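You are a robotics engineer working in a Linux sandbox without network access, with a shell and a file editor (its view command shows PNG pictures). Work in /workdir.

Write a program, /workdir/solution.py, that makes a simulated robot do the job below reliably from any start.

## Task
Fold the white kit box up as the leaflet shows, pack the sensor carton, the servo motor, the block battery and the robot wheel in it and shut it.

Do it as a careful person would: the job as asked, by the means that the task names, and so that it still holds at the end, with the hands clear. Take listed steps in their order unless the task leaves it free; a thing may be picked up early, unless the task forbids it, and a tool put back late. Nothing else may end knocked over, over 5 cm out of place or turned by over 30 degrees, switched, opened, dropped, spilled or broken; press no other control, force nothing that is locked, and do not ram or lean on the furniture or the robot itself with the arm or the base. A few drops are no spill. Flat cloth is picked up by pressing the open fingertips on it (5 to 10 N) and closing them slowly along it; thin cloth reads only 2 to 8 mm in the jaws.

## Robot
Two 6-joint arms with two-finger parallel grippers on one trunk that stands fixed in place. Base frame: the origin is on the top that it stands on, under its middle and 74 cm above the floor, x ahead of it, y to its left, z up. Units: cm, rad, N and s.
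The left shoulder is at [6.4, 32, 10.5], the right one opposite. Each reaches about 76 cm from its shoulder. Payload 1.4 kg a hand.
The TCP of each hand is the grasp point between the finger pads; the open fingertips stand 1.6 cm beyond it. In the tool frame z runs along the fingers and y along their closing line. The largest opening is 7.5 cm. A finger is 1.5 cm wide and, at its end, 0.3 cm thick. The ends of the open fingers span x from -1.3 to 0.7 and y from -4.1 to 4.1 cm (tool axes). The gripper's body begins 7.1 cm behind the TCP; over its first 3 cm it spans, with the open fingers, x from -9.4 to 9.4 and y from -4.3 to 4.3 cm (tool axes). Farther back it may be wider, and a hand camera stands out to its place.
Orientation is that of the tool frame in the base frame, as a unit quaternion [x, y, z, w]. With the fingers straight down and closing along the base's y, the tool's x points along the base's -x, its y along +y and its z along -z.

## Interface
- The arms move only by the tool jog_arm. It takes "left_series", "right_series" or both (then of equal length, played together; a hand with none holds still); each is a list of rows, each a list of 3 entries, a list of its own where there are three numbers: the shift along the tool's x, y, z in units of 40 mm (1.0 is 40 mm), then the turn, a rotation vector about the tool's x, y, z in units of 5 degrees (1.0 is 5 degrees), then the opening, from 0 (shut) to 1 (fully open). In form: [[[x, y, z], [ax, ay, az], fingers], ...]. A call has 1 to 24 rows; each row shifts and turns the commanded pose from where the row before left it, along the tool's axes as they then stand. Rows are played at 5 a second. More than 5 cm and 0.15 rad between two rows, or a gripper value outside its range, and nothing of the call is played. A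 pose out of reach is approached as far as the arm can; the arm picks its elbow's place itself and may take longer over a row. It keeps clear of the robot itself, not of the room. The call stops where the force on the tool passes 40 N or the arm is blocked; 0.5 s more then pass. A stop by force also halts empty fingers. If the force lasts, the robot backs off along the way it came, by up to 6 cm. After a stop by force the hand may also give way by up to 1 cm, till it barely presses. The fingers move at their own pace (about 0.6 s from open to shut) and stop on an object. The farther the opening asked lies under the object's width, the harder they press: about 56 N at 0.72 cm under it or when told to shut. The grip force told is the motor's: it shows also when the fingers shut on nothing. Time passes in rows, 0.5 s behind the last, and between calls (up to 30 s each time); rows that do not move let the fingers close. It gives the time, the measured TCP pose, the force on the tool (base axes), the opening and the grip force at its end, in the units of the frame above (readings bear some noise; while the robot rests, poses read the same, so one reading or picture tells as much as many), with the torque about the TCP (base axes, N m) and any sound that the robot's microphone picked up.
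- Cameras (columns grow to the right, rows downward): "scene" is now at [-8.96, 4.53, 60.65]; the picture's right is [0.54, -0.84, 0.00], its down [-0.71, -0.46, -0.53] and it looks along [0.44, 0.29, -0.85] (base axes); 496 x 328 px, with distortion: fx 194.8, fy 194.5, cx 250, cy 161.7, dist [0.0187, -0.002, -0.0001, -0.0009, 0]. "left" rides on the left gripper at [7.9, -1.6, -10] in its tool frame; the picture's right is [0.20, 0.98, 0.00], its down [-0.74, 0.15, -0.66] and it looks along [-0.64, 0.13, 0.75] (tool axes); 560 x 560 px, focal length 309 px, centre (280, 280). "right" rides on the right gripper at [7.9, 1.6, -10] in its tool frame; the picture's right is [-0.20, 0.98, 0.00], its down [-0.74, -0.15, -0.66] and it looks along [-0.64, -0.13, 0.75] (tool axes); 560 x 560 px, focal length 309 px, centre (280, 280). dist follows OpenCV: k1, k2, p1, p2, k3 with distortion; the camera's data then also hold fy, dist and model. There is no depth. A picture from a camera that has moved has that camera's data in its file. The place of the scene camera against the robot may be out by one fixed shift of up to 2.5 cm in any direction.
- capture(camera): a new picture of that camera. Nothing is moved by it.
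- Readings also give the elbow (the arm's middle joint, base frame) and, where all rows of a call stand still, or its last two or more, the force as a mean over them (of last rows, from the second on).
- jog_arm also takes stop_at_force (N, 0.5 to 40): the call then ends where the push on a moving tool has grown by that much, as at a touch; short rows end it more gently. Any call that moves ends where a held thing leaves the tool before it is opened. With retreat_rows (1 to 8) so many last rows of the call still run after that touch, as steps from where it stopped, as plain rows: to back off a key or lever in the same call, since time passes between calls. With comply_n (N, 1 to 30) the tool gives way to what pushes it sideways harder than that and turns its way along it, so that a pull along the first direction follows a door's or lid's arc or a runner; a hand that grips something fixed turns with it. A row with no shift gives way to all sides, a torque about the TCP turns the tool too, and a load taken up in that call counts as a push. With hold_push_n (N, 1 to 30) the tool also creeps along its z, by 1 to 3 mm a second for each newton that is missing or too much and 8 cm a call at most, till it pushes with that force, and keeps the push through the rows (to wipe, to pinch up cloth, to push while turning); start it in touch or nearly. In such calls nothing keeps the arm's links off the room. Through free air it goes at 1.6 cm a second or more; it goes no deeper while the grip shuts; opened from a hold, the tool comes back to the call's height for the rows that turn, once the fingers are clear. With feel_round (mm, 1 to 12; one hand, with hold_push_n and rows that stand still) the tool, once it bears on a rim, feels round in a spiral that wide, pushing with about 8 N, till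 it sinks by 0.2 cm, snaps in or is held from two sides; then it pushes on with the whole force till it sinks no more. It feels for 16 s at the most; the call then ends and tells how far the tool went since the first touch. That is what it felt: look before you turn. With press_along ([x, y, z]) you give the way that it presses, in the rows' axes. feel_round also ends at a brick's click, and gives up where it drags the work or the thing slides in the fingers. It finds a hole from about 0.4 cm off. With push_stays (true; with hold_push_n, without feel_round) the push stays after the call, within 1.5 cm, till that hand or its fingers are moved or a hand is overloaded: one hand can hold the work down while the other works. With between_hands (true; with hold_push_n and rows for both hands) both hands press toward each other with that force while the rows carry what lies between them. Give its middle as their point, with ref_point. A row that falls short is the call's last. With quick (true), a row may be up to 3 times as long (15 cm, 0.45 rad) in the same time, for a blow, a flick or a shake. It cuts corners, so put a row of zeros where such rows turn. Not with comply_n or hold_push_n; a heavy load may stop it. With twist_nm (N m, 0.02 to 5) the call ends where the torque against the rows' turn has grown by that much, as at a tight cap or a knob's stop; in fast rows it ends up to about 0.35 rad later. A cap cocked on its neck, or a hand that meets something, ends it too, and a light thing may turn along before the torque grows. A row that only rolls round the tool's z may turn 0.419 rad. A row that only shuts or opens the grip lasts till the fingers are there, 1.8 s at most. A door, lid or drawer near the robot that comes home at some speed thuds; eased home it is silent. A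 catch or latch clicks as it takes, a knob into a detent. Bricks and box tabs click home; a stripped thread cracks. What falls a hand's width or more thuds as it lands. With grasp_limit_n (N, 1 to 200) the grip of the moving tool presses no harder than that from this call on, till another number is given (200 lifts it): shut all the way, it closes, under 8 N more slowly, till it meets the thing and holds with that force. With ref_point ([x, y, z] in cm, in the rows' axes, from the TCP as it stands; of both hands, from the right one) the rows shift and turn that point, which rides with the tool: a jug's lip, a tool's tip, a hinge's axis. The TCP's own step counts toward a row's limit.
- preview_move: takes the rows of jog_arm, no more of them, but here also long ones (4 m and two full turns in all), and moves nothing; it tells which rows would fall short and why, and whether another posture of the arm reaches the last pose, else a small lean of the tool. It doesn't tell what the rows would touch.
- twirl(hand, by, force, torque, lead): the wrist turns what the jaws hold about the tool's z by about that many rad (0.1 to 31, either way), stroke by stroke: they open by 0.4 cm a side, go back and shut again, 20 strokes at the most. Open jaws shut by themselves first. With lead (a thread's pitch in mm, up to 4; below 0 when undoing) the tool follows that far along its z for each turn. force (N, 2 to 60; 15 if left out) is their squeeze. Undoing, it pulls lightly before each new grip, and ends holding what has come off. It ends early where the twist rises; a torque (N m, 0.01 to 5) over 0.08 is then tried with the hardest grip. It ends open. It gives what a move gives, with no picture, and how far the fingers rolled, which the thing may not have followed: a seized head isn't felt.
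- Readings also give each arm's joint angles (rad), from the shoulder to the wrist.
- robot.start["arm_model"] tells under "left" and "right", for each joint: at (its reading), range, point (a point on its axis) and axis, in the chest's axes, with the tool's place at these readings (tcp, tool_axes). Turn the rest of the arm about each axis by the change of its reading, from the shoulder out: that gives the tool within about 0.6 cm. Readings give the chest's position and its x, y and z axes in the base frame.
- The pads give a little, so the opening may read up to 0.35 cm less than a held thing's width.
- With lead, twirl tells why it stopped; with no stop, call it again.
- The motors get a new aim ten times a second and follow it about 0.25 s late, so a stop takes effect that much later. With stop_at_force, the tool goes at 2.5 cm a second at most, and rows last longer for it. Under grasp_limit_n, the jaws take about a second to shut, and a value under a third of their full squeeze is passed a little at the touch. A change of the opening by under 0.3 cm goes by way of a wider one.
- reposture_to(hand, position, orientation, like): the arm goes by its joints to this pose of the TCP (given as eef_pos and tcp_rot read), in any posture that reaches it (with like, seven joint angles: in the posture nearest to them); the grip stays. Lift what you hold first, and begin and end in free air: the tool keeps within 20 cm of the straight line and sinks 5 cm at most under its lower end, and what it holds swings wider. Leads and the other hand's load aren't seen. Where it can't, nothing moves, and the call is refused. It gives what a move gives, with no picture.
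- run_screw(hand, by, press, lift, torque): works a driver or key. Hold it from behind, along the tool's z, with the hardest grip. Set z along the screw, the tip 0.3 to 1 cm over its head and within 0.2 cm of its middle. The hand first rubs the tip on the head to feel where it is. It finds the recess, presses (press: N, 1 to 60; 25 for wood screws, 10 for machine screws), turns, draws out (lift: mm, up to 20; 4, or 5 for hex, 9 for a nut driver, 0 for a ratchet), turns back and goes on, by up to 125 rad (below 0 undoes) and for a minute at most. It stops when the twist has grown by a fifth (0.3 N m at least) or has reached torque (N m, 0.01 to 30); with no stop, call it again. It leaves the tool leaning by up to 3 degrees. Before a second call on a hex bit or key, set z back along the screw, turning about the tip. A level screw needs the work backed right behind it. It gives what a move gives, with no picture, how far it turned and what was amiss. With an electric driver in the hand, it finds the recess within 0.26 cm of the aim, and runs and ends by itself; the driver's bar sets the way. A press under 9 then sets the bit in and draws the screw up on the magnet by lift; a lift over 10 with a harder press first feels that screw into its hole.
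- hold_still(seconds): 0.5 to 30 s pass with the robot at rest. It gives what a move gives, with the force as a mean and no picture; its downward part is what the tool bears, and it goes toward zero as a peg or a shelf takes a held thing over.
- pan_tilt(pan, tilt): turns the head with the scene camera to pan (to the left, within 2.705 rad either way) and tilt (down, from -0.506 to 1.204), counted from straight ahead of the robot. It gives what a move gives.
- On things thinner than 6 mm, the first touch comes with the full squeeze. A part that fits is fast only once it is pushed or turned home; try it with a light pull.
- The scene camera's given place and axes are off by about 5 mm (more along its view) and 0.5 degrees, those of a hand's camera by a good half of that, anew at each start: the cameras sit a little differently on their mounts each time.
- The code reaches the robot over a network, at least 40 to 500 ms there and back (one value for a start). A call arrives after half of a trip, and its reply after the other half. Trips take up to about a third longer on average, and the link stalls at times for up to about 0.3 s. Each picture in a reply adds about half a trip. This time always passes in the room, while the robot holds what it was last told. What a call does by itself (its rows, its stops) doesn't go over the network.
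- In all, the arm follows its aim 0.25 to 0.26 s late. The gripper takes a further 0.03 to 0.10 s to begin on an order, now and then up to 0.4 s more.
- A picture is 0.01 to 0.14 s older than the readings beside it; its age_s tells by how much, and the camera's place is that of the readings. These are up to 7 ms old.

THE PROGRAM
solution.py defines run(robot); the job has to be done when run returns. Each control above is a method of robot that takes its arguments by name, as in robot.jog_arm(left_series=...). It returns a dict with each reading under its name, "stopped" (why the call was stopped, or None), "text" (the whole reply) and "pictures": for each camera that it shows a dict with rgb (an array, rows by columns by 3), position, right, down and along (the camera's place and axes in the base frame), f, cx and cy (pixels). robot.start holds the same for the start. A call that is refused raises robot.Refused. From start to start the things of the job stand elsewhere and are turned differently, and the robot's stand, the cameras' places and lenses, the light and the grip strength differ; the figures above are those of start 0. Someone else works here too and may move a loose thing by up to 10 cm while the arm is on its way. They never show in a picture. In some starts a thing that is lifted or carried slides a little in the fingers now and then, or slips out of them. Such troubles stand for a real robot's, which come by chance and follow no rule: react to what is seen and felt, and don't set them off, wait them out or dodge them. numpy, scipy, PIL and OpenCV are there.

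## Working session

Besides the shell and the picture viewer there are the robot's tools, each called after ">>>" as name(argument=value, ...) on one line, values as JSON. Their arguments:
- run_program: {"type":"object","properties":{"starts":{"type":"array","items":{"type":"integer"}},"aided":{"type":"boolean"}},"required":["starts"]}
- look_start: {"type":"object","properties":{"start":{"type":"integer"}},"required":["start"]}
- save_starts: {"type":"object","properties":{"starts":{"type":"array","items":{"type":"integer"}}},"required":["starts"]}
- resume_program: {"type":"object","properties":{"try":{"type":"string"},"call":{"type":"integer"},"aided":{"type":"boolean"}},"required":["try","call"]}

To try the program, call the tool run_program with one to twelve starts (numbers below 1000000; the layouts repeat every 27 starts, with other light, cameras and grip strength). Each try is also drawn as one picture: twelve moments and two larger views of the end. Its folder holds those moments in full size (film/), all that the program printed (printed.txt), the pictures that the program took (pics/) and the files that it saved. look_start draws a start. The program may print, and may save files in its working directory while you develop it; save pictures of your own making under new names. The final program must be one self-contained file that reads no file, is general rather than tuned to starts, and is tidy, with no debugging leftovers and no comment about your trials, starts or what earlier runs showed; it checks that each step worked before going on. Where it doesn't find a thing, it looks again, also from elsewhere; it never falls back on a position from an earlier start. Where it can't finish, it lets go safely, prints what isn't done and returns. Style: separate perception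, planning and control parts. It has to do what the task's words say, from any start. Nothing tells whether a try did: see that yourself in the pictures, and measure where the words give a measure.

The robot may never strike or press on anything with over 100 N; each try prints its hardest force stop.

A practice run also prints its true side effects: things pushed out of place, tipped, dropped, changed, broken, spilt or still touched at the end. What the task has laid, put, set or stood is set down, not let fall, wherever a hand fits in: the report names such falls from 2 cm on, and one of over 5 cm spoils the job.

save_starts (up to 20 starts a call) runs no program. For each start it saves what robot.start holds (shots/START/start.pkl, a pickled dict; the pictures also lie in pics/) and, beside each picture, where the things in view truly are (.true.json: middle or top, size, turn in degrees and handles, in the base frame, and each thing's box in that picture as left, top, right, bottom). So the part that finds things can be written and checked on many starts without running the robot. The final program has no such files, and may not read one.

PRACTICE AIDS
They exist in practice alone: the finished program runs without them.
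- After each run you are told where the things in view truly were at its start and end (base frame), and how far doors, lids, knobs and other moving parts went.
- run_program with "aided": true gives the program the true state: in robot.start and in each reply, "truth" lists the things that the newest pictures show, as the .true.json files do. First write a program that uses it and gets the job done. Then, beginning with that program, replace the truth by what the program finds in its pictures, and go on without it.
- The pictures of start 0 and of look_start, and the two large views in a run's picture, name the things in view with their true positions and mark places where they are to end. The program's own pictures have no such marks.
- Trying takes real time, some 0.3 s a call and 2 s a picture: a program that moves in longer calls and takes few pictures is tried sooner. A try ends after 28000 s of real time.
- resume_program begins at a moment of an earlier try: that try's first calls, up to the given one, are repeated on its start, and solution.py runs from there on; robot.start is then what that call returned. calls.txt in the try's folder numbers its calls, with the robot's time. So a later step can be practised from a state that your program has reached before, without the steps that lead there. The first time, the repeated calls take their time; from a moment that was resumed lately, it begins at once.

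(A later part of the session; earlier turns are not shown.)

>>> run_program(starts=[73722,95283,11597,2906,17279,6940,7443,65333,4962,37255])

```text
start 73722: the program ran to its end; ended at 1300 s after 679 calls; force stops 0; side effects: none; picture: runs/058_start73722/film.png
truly, at the start (base frame, cm): white kit box middle [25.2, -14.5, 0.2], turned 77.0 degrees; sensor carton middle [27.2, 21.4, 1.3], turned 3.0 degrees; white kit box inside top [25.0, -14.5, 0.3], turned 77.0 degrees; servo motor middle [27.0, 12.6, 1.4], turned -6.0 degrees; block battery middle [18.2, 12.7, 1.3], turned 5.0 degrees; robot wheel middle [18.4, 21.3, 1.3], turned -1.0 degrees; white kit box left front ear middle [31.8, -26.8, 0.2], turned to -0.0 degrees (shut 90.0, open 0.0); white kit box inner wall middle [39.2, -17.7, 0.2], turned to -0.0 degrees (shut 90.0, open 0.0); white kit box wall top middle [36.6, -17.1, 0.2], turned to -0.0 degrees (shut 90.0, open 0.0); white kit box front wall middle [34.0, -16.5, 0.2], turned to -0.0 degrees (shut 90.0, open 0.0); white kit box left side middle [22.8, -24.7, 0.2], turned to -0.0 degrees (shut 90.0, open 0.0); kit tray middle [22.7, 17.0, 0.6], turned -1.0 degrees; white kit box right front ear middle [36.5, -6.3, 0.2], turned to -0.0 degrees (shut 90.0, open 0.0); white kit box left back ear middle [14.1, -22.7, 0.2], turned to 0.0 degrees (shut 90.0, open 0.0); white kit box right side middle [27.5, -4.3, 0.2], turned to -0.0 degrees (shut 90.0, open 0.0); white kit box back wall middle [16.4, -12.5, 0.2], turned to -0.0 degrees (shut 90.0, open 0.0)
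truly, at the end (base frame, cm): white kit box middle [23.9, -10.2, 0.2], turned -39.0 degrees; white kit box inside top [24.0, -10.1, 0.3], turned -39.0 degrees; white kit box right side middle [30.3, -15.3, 2.5], turned to 89.8 degrees (shut 90.0, open 0.0); white kit box right lid wing middle [30.0, -14.4, 2.9], turned to 101.8 degrees (shut 90.0, open 0.0); white kit box wall top middle [19.9, -15.2, 4.9], turned to 82.7 degrees (shut 90.0, open 0.0); kit tray middle [22.7, 17.0, 0.6], turned -1.0 degrees; white kit box front wall middle [19.7, -15.4, 2.5], turned to 89.4 degrees (shut 90.0, open 0.0); white kit box inner wall middle [20.2, -14.9, 2.6], turned to 96.4 degrees (shut 90.0, open 0.0); white kit box lid flap middle [20.5, -14.5, 2.4], turned to 84.8 degrees (shut 90.0, open 0.0); white kit box lid middle [24.4, -9.7, 4.6], turned to 94.9 degrees (shut 90.0, open 0.0); white kit box left front ear middle [15.9, -11.9, 2.5], turned to 89.6 degrees (shut 90.0, open 0.0); white kit box back wall middle [28.2, -5.0, 2.5], turned to 87.5 degrees (shut 90.0, open 0.0); white kit box left lid wing middle [18.5, -5.2, 2.9], turned to 101.9 degrees (shut 90.0, open 0.0); white kit box left side middle [17.6, -5.1, 2.5], turned to 89.7 degrees (shut 90.0, open 0.0)
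truly, parts that move: white kit box left front ear turns from 90 (shut) to 0 (open) degrees: -0 at the start, -4.4 to 172 on the way, 89.6 at the end; white kit box inner wall turns from 90 (shut) to 0 (open) degrees: -0 at the start, -0.1 to 125.4 on the way, 96.4 at the end; white kit box wall top turns from 90 (shut) to 0 (open) degrees: -0 at the start, -0 to 87.3 on the way, 82.7 at the end; white kit box front wall turns from 90 (shut) to 0 (open) degrees: -0 at the start, -0.1 to 92.5 on the way, 89.4 at the end; white kit box left side turns from 90 (shut) to 0 (open) degrees: -0 at the start, -0 to 136.6 on the way, 89.7 at the end; white kit box right front ear turns from 90 (shut) to 0 (open) degrees: -0 at the start, -0 to 172 on the way, 90.3 at the end; white kit box left back ear turns from 90 (shut) to 0 (open) degrees: 0 at the start, -4.4 to 172 on the way, 89.4 at the end; white kit box right side turns from 90 (shut) to 0 (open) degrees: -0 at the start, -0 to 132.2 on the way, 89.8 at the end

start 95283: the program ran to its end; ended at 1181 s after 712 calls; force stops 1, the hardest at 40 N; side effects: none; picture: runs/058_start95283/film.png
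truly, at the start (base frame, cm): white kit box middle [24.1, 19.1, 0.2], turned 101.0 degrees; sensor carton middle [23.0, 60.2, 1.3], turned 58.0 degrees; white kit box inside top [23.9, 19.1, 0.3], turned 101.0 degrees; servo motor middle [30.1, 55.0, 1.4], turned 49.0 degrees; block battery middle [24.9, 47.9, 1.3], turned 60.0 degrees; robot wheel middle [18.0, 52.9, 1.3], turned 54.0 degrees; kit tray middle [23.9, 54.0, 0.6], turned 54.0 degrees; white kit box right back ear middle [13.2, 27.6, 0.2], turned to 0.0 degrees (shut 90.0, open 0.0); white kit box right side middle [22.0, 29.4, 0.2], turned to -0.0 degrees (shut 90.0, open 0.0); white kit box right front ear middle [31.0, 31.3, 0.2], turned to -0.0 degrees (shut 90.0, open 0.0); white kit box right lid wing middle [4.7, 24.9, 0.2], turned to 0.0 degrees (shut 90.0, open 0.0); kit box leaflet middle [-21.9, 35.2, 13.3], turned 84.0 degrees; white kit box left front ear middle [35.2, 10.7, 0.2], turned to -0.0 degrees (shut 90.0, open 0.0); white kit box left side middle [26.2, 8.8, 0.2], turned to -0.0 degrees (shut 90.0, open 0.0); white kit box left back ear middle [17.4, 7.1, 0.2], turned to 0.0 degrees (shut 90.0, open 0.0)
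truly, at the end (base frame, cm): white kit box middle [27.3, 12.1, 0.2], turned 150.0 degrees; sensor carton middle [31.1, 12.3, 1.2], turned 149.0 degrees; white kit box inside top [27.2, 12.0, 0.3], turned 150.0 degrees; servo motor middle [28.4, 7.7, 1.3], turned -32.0 degrees; block battery middle [25.7, 15.8, 1.2], turned 150.0 degrees; robot wheel middle [23.2, 11.8, 1.2], turned 134.0 degrees; white kit box wall top middle [30.5, 17.6, 4.9], turned to 82.2 degrees (shut 90.0, open 0.0); white kit box front wall middle [30.7, 17.9, 2.5], turned to 89.4 degrees (shut 90.0, open 0.0); white kit box inner wall middle [30.3, 17.3, 2.6], turned to 96.8 degrees (shut 90.0, open 0.0); white kit box lid middle [27.0, 11.5, 4.5], turned to 95.5 degrees (shut 90.0, open 0.0); white kit box right side middle [20.3, 16.2, 2.5], turned to 90.6 degrees (shut 90.0, open 0.0); white kit box left side middle [34.4, 8.0, 2.5], turned to 89.9 degrees (shut 90.0, open 0.0); kit tray middle [23.7, 53.6, 0.6], turned 54.0 degrees; white kit box right back ear middle [19.4, 9.4, 2.5], turned to 89.4 degrees (shut 90.0, open 0.0); white kit box back wall middle [23.9, 6.3, 2.5], turned to 87.6 degrees (shut 90.0, open 0.0)
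truly, parts that move: white kit box right back ear turns from 90 (shut) to 0 (open) degrees: 0 at the start, -3.2 to 172 on the way, 89.4 at the end; white kit box right side turns from 90 (shut) to 0 (open) degrees: -0 at the start, -0 to 136 on the way, 90.6 at the end; white kit box right front ear turns from 90 (shut) to 0 (open) degrees: -0 at the start, -3.2 to 172 on the way, 89.6 at the end; white kit box right lid wing turns from 90 (shut) to 0 (open) degrees: 0 at the start, 0 to 172 on the way, 101.9 at the end; white kit box left front ear turns from 90 (shut) to 0 (open) degrees: -0 at the start, -0.3 to 172 on the way, 89.6 at the end; white kit box left side turns from 90 (shut) to 0 (open) degrees: -0 at the start, -0 to 134.1 on the way, 89.9 at the end; white kit box left back ear turns from 90 (shut) to 0 (open) degrees: 0 at the start, -0.1 to 172 on the way, 89.4 at the end; white kit box inner wall turns from 90 (shut) to 0 (open) degrees: -0 at the start, -0 to 124.3 on the way, 96.8 at the end

start 11597: the program ran to its end; ended at 1125 s after 646 calls; force stops 0; side effects: none; picture: runs/058_start11597/film.png
truly, at the start (base frame, cm): white kit box middle [25.7, 22.7, 0.2], turned 93.0 degrees; sensor carton middle [16.5, 48.5, 1.3], turned -87.0 degrees; white kit box inside top [25.5, 22.7, 0.3], turned 93.0 degrees; servo motor middle [7.8, 48.7, 1.4], turned -96.0 degrees; block battery middle [7.9, 57.5, 1.3], turned -85.0 degrees; robot wheel middle [16.5, 57.3, 1.3], turned -91.0 degrees; white kit box inner wall middle [40.0, 23.5, 0.2], turned to -0.0 degrees (shut 90.0, open 0.0); white kit box wall top middle [37.4, 23.3, 0.2], turned to -0.0 degrees (shut 90.0, open 0.0); white kit box right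 front ear middle [34.3, 33.7, 0.2], turned to -0.0 degrees (shut 90.0, open 0.0); white kit box front wall middle [34.7, 23.2, 0.2], turned to -0.0 degrees (shut 90.0, open 0.0); white kit box right side middle [25.1, 33.2, 0.2], turned to -0.0 degrees (shut 90.0, open 0.0); white kit box left front ear middle [35.5, 12.7, 0.2], turned to -0.0 degrees (shut 90.0, open 0.0); white kit box left side middle [26.3, 12.2, 0.2], turned to -0.0 degrees (shut 90.0, open 0.0); white kit box right back ear middle [16.1, 32.6, 0.2], turned to 0.0 degrees (shut 90.0, open 0.0); white kit box back wall middle [16.7, 22.2, 0.2], turned to -0.0 degrees (shut 90.0, open 0.0); white kit box left back ear middle [17.3, 11.7, 0.2], turned to 0.0 degrees (shut 90.0, open 0.0)
truly, at the end (base frame, cm): white kit box inside top [21.5, -2.1, 0.3], turned -49.0 degrees; white kit box right side middle [26.8, -8.4, 2.5], turned to 89.7 degrees (shut 90.0, open 0.0); white kit box left back ear middle [22.6, 6.1, 2.5], turned to 89.4 degrees (shut 90.0, open 0.0); white kit box wall top middle [16.6, -6.4, 4.9], turned to 82.2 degrees (shut 90.0, open 0.0); white kit box back wall middle [26.5, 2.2, 2.5], turned to 87.4 degrees (shut 90.0, open 0.0); kit tray middle [12.2, 52.9, 0.6], turned -91.0 degrees; white kit box front wall middle [16.4, -6.6, 2.5], turned to 89.4 degrees (shut 90.0, open 0.0); white kit box inner wall middle [16.9, -6.1, 2.6], turned to 96.8 degrees (shut 90.0, open 0.0); white kit box lid flap middle [17.3, -5.8, 2.7], turned to 85.8 degrees (shut 90.0, open 0.0); white kit box lid middle [22.0, -1.7, 4.7], turned to 93.8 degrees (shut 90.0, open 0.0); white kit box left lid wing middle [16.9, 3.6, 3.0], turned to 101.9 degrees (shut 90.0, open 0.0); white kit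 box left side middle [16.1, 3.9, 2.5], turned to 89.8 degrees (shut 90.0, open 0.0)
truly, parts that move: white kit box inner wall turns from 90 (shut) to 0 (open) degrees: -0 at the start, -0.3 to 125.2 on the way, 96.8 at the end; white kit box wall top turns from 90 (shut) to 0 (open) degrees: -0 at the start, -0 to 84.8 on the way, 82.2 at the end; white kit box right front ear turns from 90 (shut) to 0 (open) degrees: -0 at the start, -5.4 to 172 on the way, 89.6 at the end; white kit box front wall turns from 90 (shut) to 0 (open) degrees: -0 at the start, -0.2 to 92.2 on the way, 89.4 at the end; white kit box right side turns from 90 (shut) to 0 (open) degrees: -0 at the start, -0 to 137.1 on the way, 89.7 at the end; white kit box left front ear turns from 90 (shut) to 0 (open) degrees: -0 at the start, -5.2 to 172 on the way, 89.6 at the end; white kit box left side turns from 90 (shut) to 0 (open) degrees: -0 at the start, -0 to 137 on the way, 89.8 at the end; white kit box right back ear turns from 90 (shut) to 0 (open) degrees: 0 at the start, -5.4 to 172 on the way, 89.4 at the end

start 2906: the program ran to its end; ended at 1163 s after 665 calls; force stops 1, the hardest at 40 N; side effects: none; picture: runs/058_start2906/film.png
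truly, at the start (base frame, cm): white kit box middle [17.2, -13.4, 0.2], turned 12.0 degrees; white kit box inside top [17.2, -13.2, 0.3], turned 12.0 degrees; servo motor middle [29.3, -53.9, 1.4], turned 21.0 degrees; block battery middle [21.3, -57.8, 1.3], turned 32.0 degrees; robot wheel middle [17.6, -50.0, 1.3], turned 26.0 degrees; white kit box right front ear middle [29.4, -20.1, 0.2], turned to -0.0 degrees (shut 90.0, open 0.0); white kit box inner wall middle [20.3, -27.4, 0.2], turned to 0.0 degrees (shut 90.0, open 0.0); white kit box wall top middle [19.7, -24.8, 0.2], turned to -0.0 degrees (shut 90.0, open 0.0); kit box leaflet middle [54.7, -8.4, 13.3], turned -71.0 degrees; white kit box front wall middle [19.1, -22.2, 0.2], turned to -0.0 degrees (shut 90.0, open 0.0); white kit box right side middle [27.5, -11.1, 0.2], turned to -0.0 degrees (shut 90.0, open 0.0); white kit box right lid wing middle [22.6, 6.1, 0.2], turned to 0.0 degrees (shut 90.0, open 0.0); kit tray middle [23.4, -51.9, 0.6], turned 26.0 degrees; white kit box right back ear middle [25.5, -2.4, 0.2], turned to 0.0 degrees (shut 90.0, open 0.0); white kit box left front ear middle [8.9, -24.6, 0.2], turned to -0.0 degrees (shut 90.0, open 0.0); white kit box lid flap middle [11.7, 11.6, 0.2], turned to 0.0 degrees (shut 90.0, open 0.0)
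truly, at the end (base frame, cm): white kit box inside top [25.9, -12.5, 0.3], turned -6.0 degrees; white kit box wall top middle [25.2, -19.0, 4.9], turned to 83.7 degrees (shut 90.0, open 0.0); white kit box front wall middle [25.2, -19.3, 2.5], turned to 89.4 degrees (shut 90.0, open 0.0); white kit box inner wall middle [25.2, -18.6, 2.6], turned to 95.3 degrees (shut 90.0, open 0.0); white kit box right side middle [34.0, -13.5, 2.5], turned to 89.9 degrees (shut 90.0, open 0.0); white kit box lid middle [25.9, -12.0, 4.6], turned to 94.9 degrees (shut 90.0, open 0.0); kit tray middle [23.3, -51.8, 0.6], turned 25.0 degrees; white kit box left lid wing middle [18.6, -11.4, 2.9], turned to 102.0 degrees (shut 90.0, open 0.0); white kit box left side middle [17.7, -11.8, 2.5], turned to 89.8 degrees (shut 90.0, open 0.0); kit box leaflet middle [54.8, -8.4, 13.3], turned -71.0 degrees; white kit box back wall middle [26.5, -5.9, 2.5], turned to 87.5 degrees (shut 90.0, open 0.0)
truly, parts that move: white kit box right front ear turns from 90 (shut) to 0 (open) degrees: -0 at the start, -3.4 to 172 on the way, 89.6 at the end; white kit box inner wall turns from 90 (shut) to 0 (open) degrees: 0 at the start, 0 to 124.3 on the way, 95.3 at the end; white kit box wall top turns from 90 (shut) to 0 (open) degrees: -0 at the start, -0.1 to 86.4 on the way, 83.7 at the end; white kit box front wall turns from 90 (shut) to 0 (open) degrees: -0 at the start, -0.2 to 91.5 on the way, 89.4 at the end; white kit box right side turns from 90 (shut) to 0 (open) degrees: -0 at the start, -0 to 136.1 on the way, 89.9 at the end; white kit box right lid wing turns from 90 (shut) to 0 (open) degrees: 0 at the start, 0 to 172 on the way, 100.8 at the end; white kit box right back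 ear turns from 90 (shut) to 0 (open) degrees: 0 at the start, -3.4 to 172 on the way, 89.4 at the end; white kit box left front ear turns from 90 (shut) to 0 (open) degrees: -0 at the start, -2.3 to 172 on the way, 89.6 at the end

start 17279: the program ran to its end; ended at 1457 s after 698 calls; force stops 1, the hardest at 40 N; side effects: none; picture: runs/058_start17279/film.png
truly, at the start (base frame, cm): white kit box middle [23.8, 19.9, 0.2], turned 96.0 degrees; sensor carton middle [24.3, 53.1, 1.3], turned -73.0 degrees; white kit box inside top [23.7, 19.9, 0.3], turned 96.0 degrees; servo motor middle [15.8, 51.1, 1.4], turned -82.0 degrees; block battery middle [13.7, 59.7, 1.3], turned -71.0 degrees; robot wheel middle [22.1, 61.6, 1.3], turned -77.0 degrees; white kit box right front ear middle [31.9, 31.4, 0.2], turned to -0.0 degrees (shut 90.0, open 0.0); white kit box inner wall middle [38.1, 21.5, 0.2], turned to 0.0 degrees (shut 90.0, open 0.0); white kit box wall top middle [35.5, 21.2, 0.2], turned to -0.0 degrees (shut 90.0, open 0.0); white kit box front wall middle [32.8, 20.9, 0.2], turned to -0.0 degrees (shut 90.0, open 0.0); white kit box right side middle [22.7, 30.4, 0.2], turned to -0.0 degrees (shut 90.0, open 0.0); white kit box left front ear middle [34.2, 10.5, 0.2], turned to -0.0 degrees (shut 90.0, open 0.0); white kit box left side middle [25.0, 9.5, 0.2], turned to -0.0 degrees (shut 90.0, open 0.0); white kit box right back ear middle [13.8, 29.3, 0.2], turned to 0.0 degrees (shut 90.0, open 0.0); white kit box back wall middle [14.9, 18.9, 0.2], turned to -0.0 degrees (shut 90.0, open 0.0); white kit box left back ear middle [16.1, 8.5, 0.2], turned to 0.0 degrees (shut 90.0, open 0.0)
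truly, at the end (base frame, cm): white kit box wall top middle [29.9, -17.6, 4.9], turned to 81.3 degrees (shut 90.0, open 0.0); white kit box front wall middle [30.0, -17.9, 2.5], turned to 89.5 degrees (shut 90.0, open 0.0); white kit box inner wall middle [29.7, -17.3, 2.6], turned to 97.7 degrees (shut 90.0, open 0.0); white kit box lid middle [26.5, -11.4, 4.6], turned to 95.1 degrees (shut 90.0, open 0.0); white kit box left side middle [19.7, -16.0, 2.5], turned to 89.8 degrees (shut 90.0, open 0.0); white kit box left lid wing middle [20.2, -15.1, 2.8], turned to 102.5 degrees (shut 90.0, open 0.0); white kit box right side middle [33.9, -8.1, 2.5], turned to 89.8 degrees (shut 90.0, open 0.0); white kit box back wall middle [23.5, -6.1, 2.5], turned to 87.5 degrees (shut 90.0, open 0.0); kit tray middle [18.4, 56.9, 0.6], turned -77.0 degrees
truly, parts that move: white kit box right front ear turns from 90 (shut) to 0 (open) degrees: -0 at the start, -4.9 to 172 on the way, 89.6 at the end; white kit box inner wall turns from 90 (shut) to 0 (open) degrees: 0 at the start, 0 to 123.1 on the way, 97.7 at the end; white kit box wall top turns from 90 (shut) to 0 (open) degrees: -0 at the start, -0 to 84.3 on the way, 81.3 at the end; white kit box front wall turns from 90 (shut) to 0 (open) degrees: -0 at the start, -0.2 to 92.7 on the way, 89.5 at the end; white kit box right side turns from 90 (shut) to 0 (open) degrees: -0 at the start, -0 to 136.8 on the way, 89.8 at the end; white kit box left front ear turns from 90 (shut) to 0 (open) degrees: -0 at the start, -0.3 to 172 on the way, 90.1 at the end; white kit box left side turns from 90 (shut) to 0 (open) degrees: -0 at the start, -0 to 134 on the way, 89.8 at the end; white kit box right back ear turns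 from 90 (shut) to 0 (open) degrees: 0 at the start, -4.9 to 172 on the way, 85.2 at the end

start 6940: the program ran to its end; ended at 1402 s after 707 calls; force stops 1, the hardest at 40 N; side effects: none; picture: runs/058_start6940/film.png
truly, at the start (base frame, cm): white kit box middle [24.1, 22.6, 0.2], turned 145.0 degrees; sensor carton middle [25.9, 61.3, 1.3], turned -22.0 degrees; white kit box inside top [24.0, 22.5, 0.3], turned 145.0 degrees; servo motor middle [22.2, 53.4, 1.4], turned -31.0 degrees; block battery middle [14.2, 57.2, 1.3], turned -20.0 degrees; robot wheel middle [17.9, 64.9, 1.3], turned -26.0 degrees; white kit box left front ear middle [38.0, 24.2, 0.2], turned to -0.0 degrees (shut 90.0, open 0.0); white kit box inner wall middle [32.4, 34.4, 0.2], turned to 0.0 degrees (shut 90.0, open 0.0); white kit box wall top middle [30.8, 32.2, 0.2], turned to -0.0 degrees (shut 90.0, open 0.0); white kit box front wall middle [29.3, 30.0, 0.2], turned to -0.0 degrees (shut 90.0, open 0.0); white kit box left side middle [32.8, 16.6, 0.2], turned to -0.0 degrees (shut 90.0, open 0.0); white kit box left back ear middle [27.6, 9.3, 0.2], turned to 0.0 degrees (shut 90.0, open 0.0); white kit box right side middle [15.5, 28.6, 0.2], turned to -0.0 degrees (shut 90.0, open 0.0); white kit box back wall middle [19.0, 15.2, 0.2], turned to -0.0 degrees (shut 90.0, open 0.0); white kit box right back ear middle [10.4, 21.3, 0.2], turned to 0.0 degrees (shut 90.0, open 0.0); white kit box left lid wing middle [21.7, 2.6, 0.2], turned to 0.0 degrees (shut 90.0, open 0.0)
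truly, at the end (base frame, cm): white kit box middle [26.8, -12.3, 0.2], turned 30.0 degrees; white kit box inside top [26.7, -12.1, 0.3], turned 30.0 degrees; white kit box wall top middle [30.0, -17.8, 4.9], turned to 83.6 degrees (shut 90.0, open 0.0); white kit box front wall middle [30.2, -18.1, 2.5], turned to 89.4 degrees (shut 90.0, open 0.0); white kit box left front ear middle [25.5, -20.4, 2.5], turned to 89.6 degrees (shut 90.0, open 0.0); white kit box inner wall middle [29.8, -17.4, 2.6], turned to 95.5 degrees (shut 90.0, open 0.0); white kit box lid middle [26.4, -11.7, 4.5], turned to 95.5 degrees (shut 90.0, open 0.0); white kit box left side middle [19.7, -16.4, 2.5], turned to 89.8 degrees (shut 90.0, open 0.0); white kit box left lid wing middle [20.2, -15.5, 2.8], turned to 101.9 degrees (shut 90.0, open 0.0); white kit box right side middle [33.8, -8.2, 2.5], turned to 89.8 degrees (shut 90.0, open 0.0); white kit box left back ear middle [18.8, -9.6, 2.5], turned to 89.4 degrees (shut 90.0, open 0.0); white kit box back wall middle [23.4, -6.4, 2.5], turned to 87.6 degrees (shut 90.0, open 0.0); kit tray middle [20.1, 59.1, 0.6], turned -25.0 degrees
truly, parts that move: white kit box left front ear turns from 90 (shut) to 0 (open) degrees: -0 at the start, -12.4 to 172 on the way, 89.6 at the end; white kit box inner wall turns from 90 (shut) to 0 (open) degrees: 0 at the start, 0 to 124.7 on the way, 95.5 at the end; white kit box wall top turns from 90 (shut) to 0 (open) degrees: -0 at the start, -0 to 86.6 on the way, 83.6 at the end; white kit box front wall turns from 90 (shut) to 0 (open) degrees: -0 at the start, -0.1 to 92.4 on the way, 89.4 at the end; white kit box left side turns from 90 (shut) to 0 (open) degrees: -0 at the start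, -0 to 141 on the way, 89.8 at the end; white kit box left back ear turns from 90 (shut) to 0 (open) degrees: 0 at the start, -12.4 to 172 on the way, 89.4 at the end; white kit box right side turns from 90 (shut) to 0 (open) degrees: -0 at the start, -0 to 135.1 on the way, 89.8 at the end; white kit box back wall turns from 90 (shut) to 0 (open) degrees: -0 at the start, -0.7 to 90.5 on the way, 87.6 at the end

start 7443: the program ran to its end; ended at 1406 s after 724 calls; force stops 0; side effects: none; picture: runs/058_start7443/film.png
truly, at the start (base frame, cm): white kit box middle [23.9, 20.7, 0.2], turned 63.0 degrees; sensor carton middle [5.5, 59.5, 1.3], turned 140.0 degrees; white kit box inside top [23.7, 20.8, 0.3], turned 63.0 degrees; servo motor middle [11.5, 65.9, 1.4], turned 131.0 degrees; block battery middle [18.0, 59.8, 1.3], turned 142.0 degrees; robot wheel middle [12.0, 53.6, 1.3], turned 136.0 degrees; white kit box right front ear middle [36.8, 25.9, 0.2], turned to -0.0 degrees (shut 90.0, open 0.0); white kit box right side middle [28.6, 30.1, 0.2], turned to -0.0 degrees (shut 90.0, open 0.0); white kit box wall top middle [34.4, 15.4, 0.2], turned to -0.0 degrees (shut 90.0, open 0.0); white kit box front wall middle [32.0, 16.6, 0.2], turned to -0.0 degrees (shut 90.0, open 0.0); white kit box inner wall middle [36.7, 14.3, 0.2], turned to 0.0 degrees (shut 90.0, open 0.0); white kit box right back ear middle [20.6, 34.1, 0.2], turned to 0.0 degrees (shut 90.0, open 0.0); white kit box back wall middle [15.8, 24.7, 0.2], turned to -0.0 degrees (shut 90.0, open 0.0); white kit box left front ear middle [27.5, 7.2, 0.2], turned to -0.0 degrees (shut 90.0, open 0.0); white kit box left side middle [19.2, 11.3, 0.2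], turned to -0.0 degrees (shut 90.0, open 0.0); white kit box lid middle [8.2, 28.5, 0.2], turned to -0.0 degrees (shut 90.0, open 0.0)
truly, at the end (base frame, cm): white kit box middle [23.0, -3.2, 0.2], turned -50.0 degrees; white kit box inside top [23.1, -3.1, 0.3], turned -50.0 degrees; white kit box right side middle [28.2, -9.4, 2.5], turned to 90.3 degrees (shut 90.0, open 0.0); white kit box wall top middle [18.1, -7.2, 4.9], turned to 88.1 degrees (shut 90.0, open 0.0); white kit box front wall middle [17.9, -7.5, 2.5], turned to 89.4 degrees (shut 90.0, open 0.0); white kit box lid flap middle [18.7, -6.7, 2.7], turned to 86.1 degrees (shut 90.0, open 0.0); white kit box inner wall middle [18.4, -7.0, 2.6], turned to 91.0 degrees (shut 90.0, open 0.0); white kit box lid middle [23.5, -2.7, 4.7], turned to 93.6 degrees (shut 90.0, open 0.0); white kit box back wall middle [28.2, 1.2, 2.5], turned to 87.4 degrees (shut 90.0, open 0.0); white kit box left lid wing middle [18.6, 2.8, 3.0], turned to 101.6 degrees (shut 90.0, open 0.0); white kit box left side middle [17.8, 3.1, 2.5], turned to 89.7 degrees (shut 90.0, open 0.0); kit tray middle [12.1, 59.3, 0.6], turned 136.0 degrees
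truly, parts that move: white kit box right front ear turns from 90 (shut) to 0 (open) degrees: -0 at the start, -5.4 to 170.1 on the way, 89.6 at the end; white kit box right side turns from 90 (shut) to 0 (open) degrees: -0 at the start, -0 to 137.1 on the way, 90.3 at the end; white kit box wall top turns from 90 (shut) to 0 (open) degrees: -0 at the start, -0.3 to 90.1 on the way, 88.1 at the end; white kit box front wall turns from 90 (shut) to 0 (open) degrees: -0 at the start, -0.2 to 91.4 on the way, 89.4 at the end; white kit box inner wall turns from 90 (shut) to 0 (open) degrees: 0 at the start, -0.2 to 125.1 on the way, 91 at the end; white kit box right back ear turns from 90 (shut) to 0 (open) degrees: 0 at the start, -5.4 to 172 on the way, 89.4 at the end; white kit box back wall turns from 90 (shut) to 0 (open) degrees: -0 at the start, -0.7 to 90.5 on the way, 87.4 at the end; white kit box left front ear turns from 90 (shut) to 0 (open) degrees: -0 at the start, -4.3 to 172 on the way, 89.6 at the end

start 65333: the program ran to its end; ended at 1197 s after 678 calls; force stops 0; side effects: none; picture: runs/058_start65333/film.png
truly, at the start (base frame, cm): white kit box middle [27.1, 13.8, 0.2], turned 90.0 degrees; sensor carton middle [15.9, 43.0, 1.3], turned -154.0 degrees; white kit box inside top [26.9, 13.8, 0.3], turned 90.0 degrees; servo motor middle [12.6, 51.1, 1.4], turned -163.0 degrees; block battery middle [20.7, 54.5, 1.3], turned -152.0 degrees; robot wheel middle [24.0, 46.5, 1.3], turned -158.0 degrees; kit tray middle [18.3, 48.7, 0.6], turned -158.0 degrees; white kit box left front ear middle [36.3, 3.2, 0.2], turned to -0.0 degrees (shut 90.0, open 0.0); white kit box left side middle [27.0, 3.3, 0.2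], turned to -0.0 degrees (shut 90.0, open 0.0); white kit box left back ear middle [18.1, 3.3, 0.2], turned to 0.0 degrees (shut 90.0, open 0.0); white kit box right lid wing middle [9.3, 23.3, 0.2], turned to 0.0 degrees (shut 90.0, open 0.0); white kit box wall top middle [38.8, 13.7, 0.2], turned to -0.0 degrees (shut 90.0, open 0.0); white kit box inner wall middle [41.4, 13.7, 0.2], turned to -0.0 degrees (shut 90.0, open 0.0)
truly, at the end (base frame, cm): white kit box middle [22.7, -1.9, 0.2], turned -46.0 degrees; white kit box inside top [22.9, -1.8, 0.3], turned -46.0 degrees; kit tray middle [18.3, 48.7, 0.6], turned -158.0 degrees; white kit box right side middle [28.4, -7.7, 2.5], turned to 90.7 degrees (shut 90.0, open 0.0); white kit box right lid wing middle [28.1, -6.9, 3.0], turned to 102.0 degrees (shut 90.0, open 0.0); white kit box left back ear middle [23.5, 6.5, 2.5], turned to 89.4 degrees (shut 90.0, open 0.0); white kit box wall top middle [18.2, -6.3, 4.9], turned to 84.3 degrees (shut 90.0, open 0.0); white kit box front wall middle [17.9, -6.5, 2.5], turned to 89.4 degrees (shut 90.0, open 0.0); white kit box inner wall middle [18.4, -6.0, 2.6], turned to 94.7 degrees (shut 90.0, open 0.0); white kit box lid flap middle [18.8, -5.7, 2.7], turned to 86.0 degrees (shut 90.0, open 0.0); white kit box back wall middle [27.6, 2.8, 2.5], turned to 87.4 degrees (shut 90.0, open 0.0); white kit box lid middle [23.3, -1.4, 4.7], turned to 93.7 degrees (shut 90.0, open 0.0); white kit box left lid wing middle [18.0, 3.8, 3.0], turned to 100.7 degrees (shut 90.0, open 0.0); white kit box left side middle [17.1, 4.0, 2.5], turned to 89.8 degrees (shut 90.0, open 0.0)
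truly, parts that move: white kit box left front ear turns from 90 (shut) to 0 (open) degrees: -0 at the start, -5.1 to 172 on the way, 89.6 at the end; white kit box left side turns from 90 (shut) to 0 (open) degrees: -0 at the start, -0 to 136.9 on the way, 89.8 at the end; white kit box left back ear turns from 90 (shut) to 0 (open) degrees: 0 at the start, -5.1 to 172 on the way, 89.4 at the end; white kit box right lid wing turns from 90 (shut) to 0 (open) degrees: 0 at the start, 0 to 172 on the way, 102 at the end; white kit box wall top turns from 90 (shut) to 0 (open) degrees: -0 at the start, -0.1 to 87.4 on the way, 84.3 at the end; white kit box inner wall turns from 90 (shut) to 0 (open) degrees: -0 at the start, -0 to 122.6 on the way, 94.7 at the end; white kit box back wall turns from 90 (shut) to 0 (open) degrees: -0 at the start, -0.8 to 90.6 on the way, 87.4 at the end; white kit box front wall turns from 90 (shut) to 0 (open) degrees: -0 at the start, -0.2 to 92.4 on the way, 89.4 at the end

start 4962: the program ran to its end; ended at 1384 s after 766 calls; force stops 0; side effects: none; picture: runs/058_start4962/film.png
truly, at the start (base frame, cm): white kit box middle [29.3, -23.4, 0.2], turned 171.0 degrees; sensor carton middle [35.4, 18.5, 1.3], turned -82.0 degrees; white kit box inside top [29.3, -23.6, 0.3], turned 171.0 degrees; servo motor middle [26.6, 17.9, 1.4], turned -91.0 degrees; block battery middle [26.0, 26.7, 1.3], turned -80.0 degrees; robot wheel middle [34.6, 27.2, 1.3], turned -86.0 degrees; white kit box left side middle [39.7, -25.0, 0.2], turned to -0.0 degrees (shut 90.0, open 0.0); white kit box left back ear middle [38.3, -33.9, 0.2], turned to 0.0 degrees (shut 90.0, open 0.0); kit tray middle [30.7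, 22.6, 0.6], turned -86.0 degrees; white kit box back wall middle [27.9, -32.3, 0.2], turned to -0.0 degrees (shut 90.0, open 0.0); white kit box left front ear middle [41.1, -15.9, 0.2], turned to -0.0 degrees (shut 90.0, open 0.0); white kit box left lid wing middle [35.9, -42.5, 0.2], turned to 0.0 degrees (shut 90.0, open 0.0); white kit box front wall middle [30.7, -14.5, 0.2], turned to -0.0 degrees (shut 90.0, open 0.0); white kit box lid middle [26.6, -40.7, 0.2], turned to -0.0 degrees (shut 90.0, open 0.0); white kit box wall top middle [31.1, -11.8, 0.2], turned to -0.0 degrees (shut 90.0, open 0.0); white kit box inner wall middle [31.5, -9.2, 0.2], turned to 0.0 degrees (shut 90.0, open 0.0)
truly, at the end (base frame, cm): white kit box middle [27.6, 1.8, 0.2], turned -180.0 degrees; sensor carton middle [30.7, 4.3, 1.2], turned -180.0 degrees; white kit box inside top [27.6, 1.7, 0.3], turned -180.0 degrees; servo motor middle [30.7, -0.9, 1.3], turned 179.0 degrees; block battery middle [24.3, 4.8, 1.2], turned 180.0 degrees; kit tray middle [30.7, 22.6, 0.6], turned -86.0 degrees; white kit box wall top middle [27.5, 8.2, 4.9], turned to 82.2 degrees (shut 90.0, open 0.0); white kit box left front ear middle [32.8, 8.2, 2.5], turned to 89.6 degrees (shut 90.0, open 0.0); white kit box front wall middle [27.5, 8.5, 2.5], turned to 89.4 degrees (shut 90.0, open 0.0); white kit box inner wall middle [27.5, 7.8, 2.6], turned to 96.8 degrees (shut 90.0, open 0.0); white kit box lid flap middle [27.5, 7.3, 2.3], turned to 84.3 degrees (shut 90.0, open 0.0); white kit box left back ear middle [33.1, -4.5, 2.5], turned to 89.4 degrees (shut 90.0, open 0.0); white kit box back wall middle [27.6, -4.9, 2.5], turned to 87.6 degrees (shut 90.0, open 0.0); white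 kit box left side middle [35.7, 1.9, 2.5], turned to 89.7 degrees (shut 90.0, open 0.0); white kit box lid middle [27.6, 1.1, 4.5], turned to 95.4 degrees (shut 90.0, open 0.0); white kit box right side middle [19.4, 1.8, 2.5], turned to 89.7 degrees (shut 90.0, open 0.0)
truly, parts that move: white kit box left side turns from 90 (shut) to 0 (open) degrees: -0 at the start, -0 to 134.5 on the way, 89.7 at the end; white kit box left back ear turns from 90 (shut) to 0 (open) degrees: 0 at the start, -0.7 to 172 on the way, 89.4 at the end; white kit box back wall turns from 90 (shut) to 0 (open) degrees: -0 at the start, -1.2 to 90.5 on the way, 87.6 at the end; white kit box left front ear turns from 90 (shut) to 0 (open) degrees: -0 at the start, -0.7 to 172 on the way, 89.6 at the end; white kit box left lid wing turns from 90 (shut) to 0 (open) degrees: 0 at the start, 0 to 172 on the way, 101.8 at the end; white kit box front wall turns from 90 (shut) to 0 (open) degrees: -0 at the start, -0.2 to 93 on the way, 89.4 at the end; white kit box lid turns from 90 (shut) to 0 (open) degrees: -0 at the start, -0.2 to 95.5 on the way, 95.4 at the end; white kit box wall top turns from 90 (shut) to 0 (open) degrees: -0 at the start, -0 to 84.7 on the way, 82.2 at the end

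start 37255: the program ran to its end; ended at 1402 s after 786 calls; force stops 1, the hardest at 40 N; side effects: none; picture: runs/058_start37255/film.png
truly, at the start (base frame, cm): white kit box middle [23.5, -18.4, 0.2], turned 90.0 degrees; sensor carton middle [18.6, 12.7, 1.3], turned 94.0 degrees; white kit box inside top [23.3, -18.4, 0.3], turned 90.0 degrees; servo motor middle [27.4, 12.8, 1.4], turned 85.0 degrees; block battery middle [27.4, 4.0, 1.3], turned 96.0 degrees; robot wheel middle [18.8, 3.9, 1.3], turned 90.0 degrees; white kit box left front ear middle [32.7, -28.9, 0.2], turned to -0.0 degrees (shut 90.0, open 0.0); white kit box inner wall middle [37.8, -18.4, 0.2], turned to 0.0 degrees (shut 90.0, open 0.0); white kit box wall top middle [35.2, -18.4, 0.2], turned to -0.0 degrees (shut 90.0, open 0.0); white kit box front wall middle [32.5, -18.4, 0.2], turned to -0.0 degrees (shut 90.0, open 0.0); white kit box left side middle [23.5, -28.9, 0.2], turned to -0.0 degrees (shut 90.0, open 0.0); white kit box right front ear middle [32.7, -7.9, 0.2], turned to -0.0 degrees (shut 90.0, open 0.0); white kit box left back ear middle [14.5, -28.9, 0.2], turned to 0.0 degrees (shut 90.0, open 0.0); kit tray middle [23.0, 8.4, 0.6], turned 90.0 degrees; white kit box right side middle [23.5, -7.9, 0.2], turned to -0.0 degrees (shut 90.0, open 0.0); white kit box back wall middle [14.4, -18.4, 0.2], turned to -0.0 degrees (shut 90.0, open 0.0)
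truly, at the end (base frame, cm): white kit box wall top middle [32.3, -23.6, 4.9], turned to 79.2 degrees (shut 90.0, open 0.0); white kit box front wall middle [32.5, -23.9, 2.5], turned to 89.5 degrees (shut 90.0, open 0.0); white kit box inner wall middle [32.1, -23.3, 2.7], turned to 99.8 degrees (shut 90.0, open 0.0); white kit box lid flap middle [31.9, -22.9, 2.3], turned to 84.3 degrees (shut 90.0, open 0.0); white kit box lid middle [29.1, -17.4, 4.5], turned to 95.4 degrees (shut 90.0, open 0.0); white kit box left lid wing middle [22.6, -21.0, 2.8], turned to 101.6 degrees (shut 90.0, open 0.0); white kit box left side middle [22.1, -21.8, 2.5], turned to 89.8 degrees (shut 90.0, open 0.0); white kit box right lid wing middle [35.6, -14.2, 2.8], turned to 102.3 degrees (shut 90.0, open 0.0); white kit box right side middle [36.6, -14.2, 2.5], turned to 89.8 degrees (shut 90.0, open 0.0); white kit box back wall middle [26.2, -12.0, 2.5], turned to 87.6 degrees (shut 90.0, open 0.0); kit tray middle [22.9, 8.3, 0.6], turned 90.0 degrees
truly, parts that move: white kit box left front ear turns from 90 (shut) to 0 (open) degrees: -0 at the start, -3.8 to 172 on the way, 89.6 at the end; white kit box inner wall turns from 90 (shut) to 0 (open) degrees: 0 at the start, -0.7 to 125.2 on the way, 99.8 at the end; white kit box wall top turns from 90 (shut) to 0 (open) degrees: -0 at the start, -0 to 81.8 on the way, 79.2 at the end; white kit box front wall turns from 90 (shut) to 0 (open) degrees: -0 at the start, -0.2 to 91.6 on the way, 89.5 at the end; white kit box left side turns from 90 (shut) to 0 (open) degrees: -0 at the start, -0 to 136.3 on the way, 89.8 at the end; white kit box right front ear turns from 90 (shut) to 0 (open) degrees: -0 at the start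, -1 to 172 on the way, 89.6 at the end; white kit box left back ear turns from 90 (shut) to 0 (open) degrees: 0 at the start, -19.2 to 172 on the way, 89.4 at the end; white kit box right side turns from 90 (shut) to 0 (open) degrees: -0 at the start, -0 to 134.7 on the way, 89.8 at the end
```

```bash
cd /workdir && cmp solution.py old/solution_058.py && echo same; ls -d runs/058_*; for d in runs/058_*; do echo "== $d"; wc -c $d/printed.txt; cat $d/printed.txt | head -5; done; ls runs/058_start4962; ls runs/058_start4962/pics | wc -l; ls runs/058_start4962/film
```

```text
same
runs/058_start11597
runs/058_start17279
runs/058_start2906
runs/058_start37255
runs/058_start4962
runs/058_start65333
runs/058_start6940
runs/058_start73722
runs/058_start7443
runs/058_start95283
== runs/058_start11597
0 runs/058_start11597/printed.txt
== runs/058_start17279
0 runs/058_start17279/printed.txt
== runs/058_start2906
0 runs/058_start2906/printed.txt
== runs/058_start37255
0 runs/058_start37255/printed.txt
== runs/058_start4962
0 runs/058_start4962/printed.txt
== runs/058_start65333
0 runs/058_start65333/printed.txt
== runs/058_start6940
0 runs/058_start6940/printed.txt
== runs/058_start73722
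0 runs/058_start73722/printed.txt
== runs/058_start7443
0 runs/058_start7443/printed.txt
== runs/058_start95283
0 runs/058_start95283/printed.txt
calls.txt
film
film.png
pics
printed.txt
solution.py
296
00_0s.png
01_32s.png
02_102s.png
03_240s.png
04_418s.png
05_579s.png
06_772s.png
07_1019s.png
08_1142s.png
09_1264s.png
10_1270s.png
11_1384s.png
```

```bash
cd /workdir && ls runs/058_start4962/pics | tr '\n' ' ' | sed 's/[0-9]*_[a-z]*.json //g'; echo; tail -30 runs/058_start4962/calls.txt | cut -c1-160; cat src/f_run.py; wc -l src/*.py
```

```text
000_left.png 000_right.png 000_scene.png 002_scene.png 004_scene.png 006_scene.png 008_scene.png 010_scene.png 012_scene.png 014_scene.png 021_scene.png 023_scene.png 025_scene.png 027_scene.png 029_scene.png 031_scene.png 034_right.png 037_right.png 039_right.png 042_right.png 044_right.png 049_left.png 051_left.png 054_left.png 056_left.png 059_left.png 063_right.png 076_right.png 079_right.png 093_right.png 096_right.png 106_right.png 109_scene.png 111_scene.png 115_left.png 119_right.png 146_right.png 151_right.png 161_right.png 163_scene.png 165_right.png 173_right.png 176_right.png 180_left.png 211_left.png 215_right.png 226_right.png 228_right.png 240_right.png 242_right.png 253_right.png 255_right.png 260_left.png 268_left.png 273_left.png 277_right.png 282_right.png 284_scene.png 288_right.png 300_right.png 303_left.png 307_right.png 313_right.png 317_right.png 321_left.png 330_left.png 334_right.png 343_right.png 346_left.png 354_left.png 356_scene.png 359_right.png 367_right.png 370_right.png 374_left.png 409_left.png 412_right.png 421_right.png 423_right.png 433_right.png 435_right.png 446_right.png 448_right.png 461_right.png 463_scene.png 465_right.png 474_right.png 476_right.png 480_left.png 500_left.png 504_left.png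 515_left.png 517_left.png 527_left.png 529_left.png 533_right.png 548_right.png 551_left.png 555_right.png 581_right.png 583_right.png 598_right.png 602_right.png 607_left.png 617_left.png 619_scene.png 623_right.png 633_right.png 636_left.png 640_right.png 650_right.png 654_left.png 658_right.png 667_right.png 672_left.png 675_scene.png 677_scene.png 679_scene.png 681_scene.png 683_scene.png 685_left.png 687_left.png 693_left.png 698_left.png 706_left.png 708_left.png 710_left.png 712_left.png 718_left.png 724_left.png 730_left.png 738_left.png 744_left.png 749_left.png 750_left.png 753_scene.png 755_scene.png 757_scene.png 759_scene.png 761_scene.png 763_left.png 764_left.png 766_left.png 771_right.png 807_right.png 809_right.png 814_right.png 817_right.png 
737 1324.0 s jog_arm
738 1325.0 s jog_arm
739 1327.1 s jog_arm
740 1328.0 s jog_arm
741 1328.8 s jog_arm
742 1334.5 s hold_still
743 1335.3 s jog_arm
744 1336.2 s jog_arm
745 1337.0 s jog_arm
746 1337.9 s jog_arm
747 1338.8 s jog_arm
748 1339.7 s jog_arm
749 1340.5 s jog_arm
750 1341.4 s jog_arm
751 1342.2 s jog_arm
752 1344.6 s hold_still
753 1346.9 s jog_arm
754 1349.3 s jog_arm
755 1349.4 s capture
756 1351.7 s jog_arm
757 1351.9 s capture
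758 1354.0 s jog_arm
759 1356.9 s jog_arm
760 1367.6 s hold_still
761 1370.8 s jog_arm
762 1371.0 s capture
763 1376.9 s jog_arm
764 1378.9 s jog_arm
765 1379.1 s capture
766 1384.0 s jog_arm


def run(robot):
    Job(robot).carry_out()
   233 src/a_geometry.py
   464 src/b_track.py
   236 src/b_zscene.py
   239 src/c_plan.py
   722 src/c_shapes.py
   324 src/c_zplanner.py
   169 src/d_control.py
   791 src/e_job.py
     4 src/f_run.py
  3182 total
```

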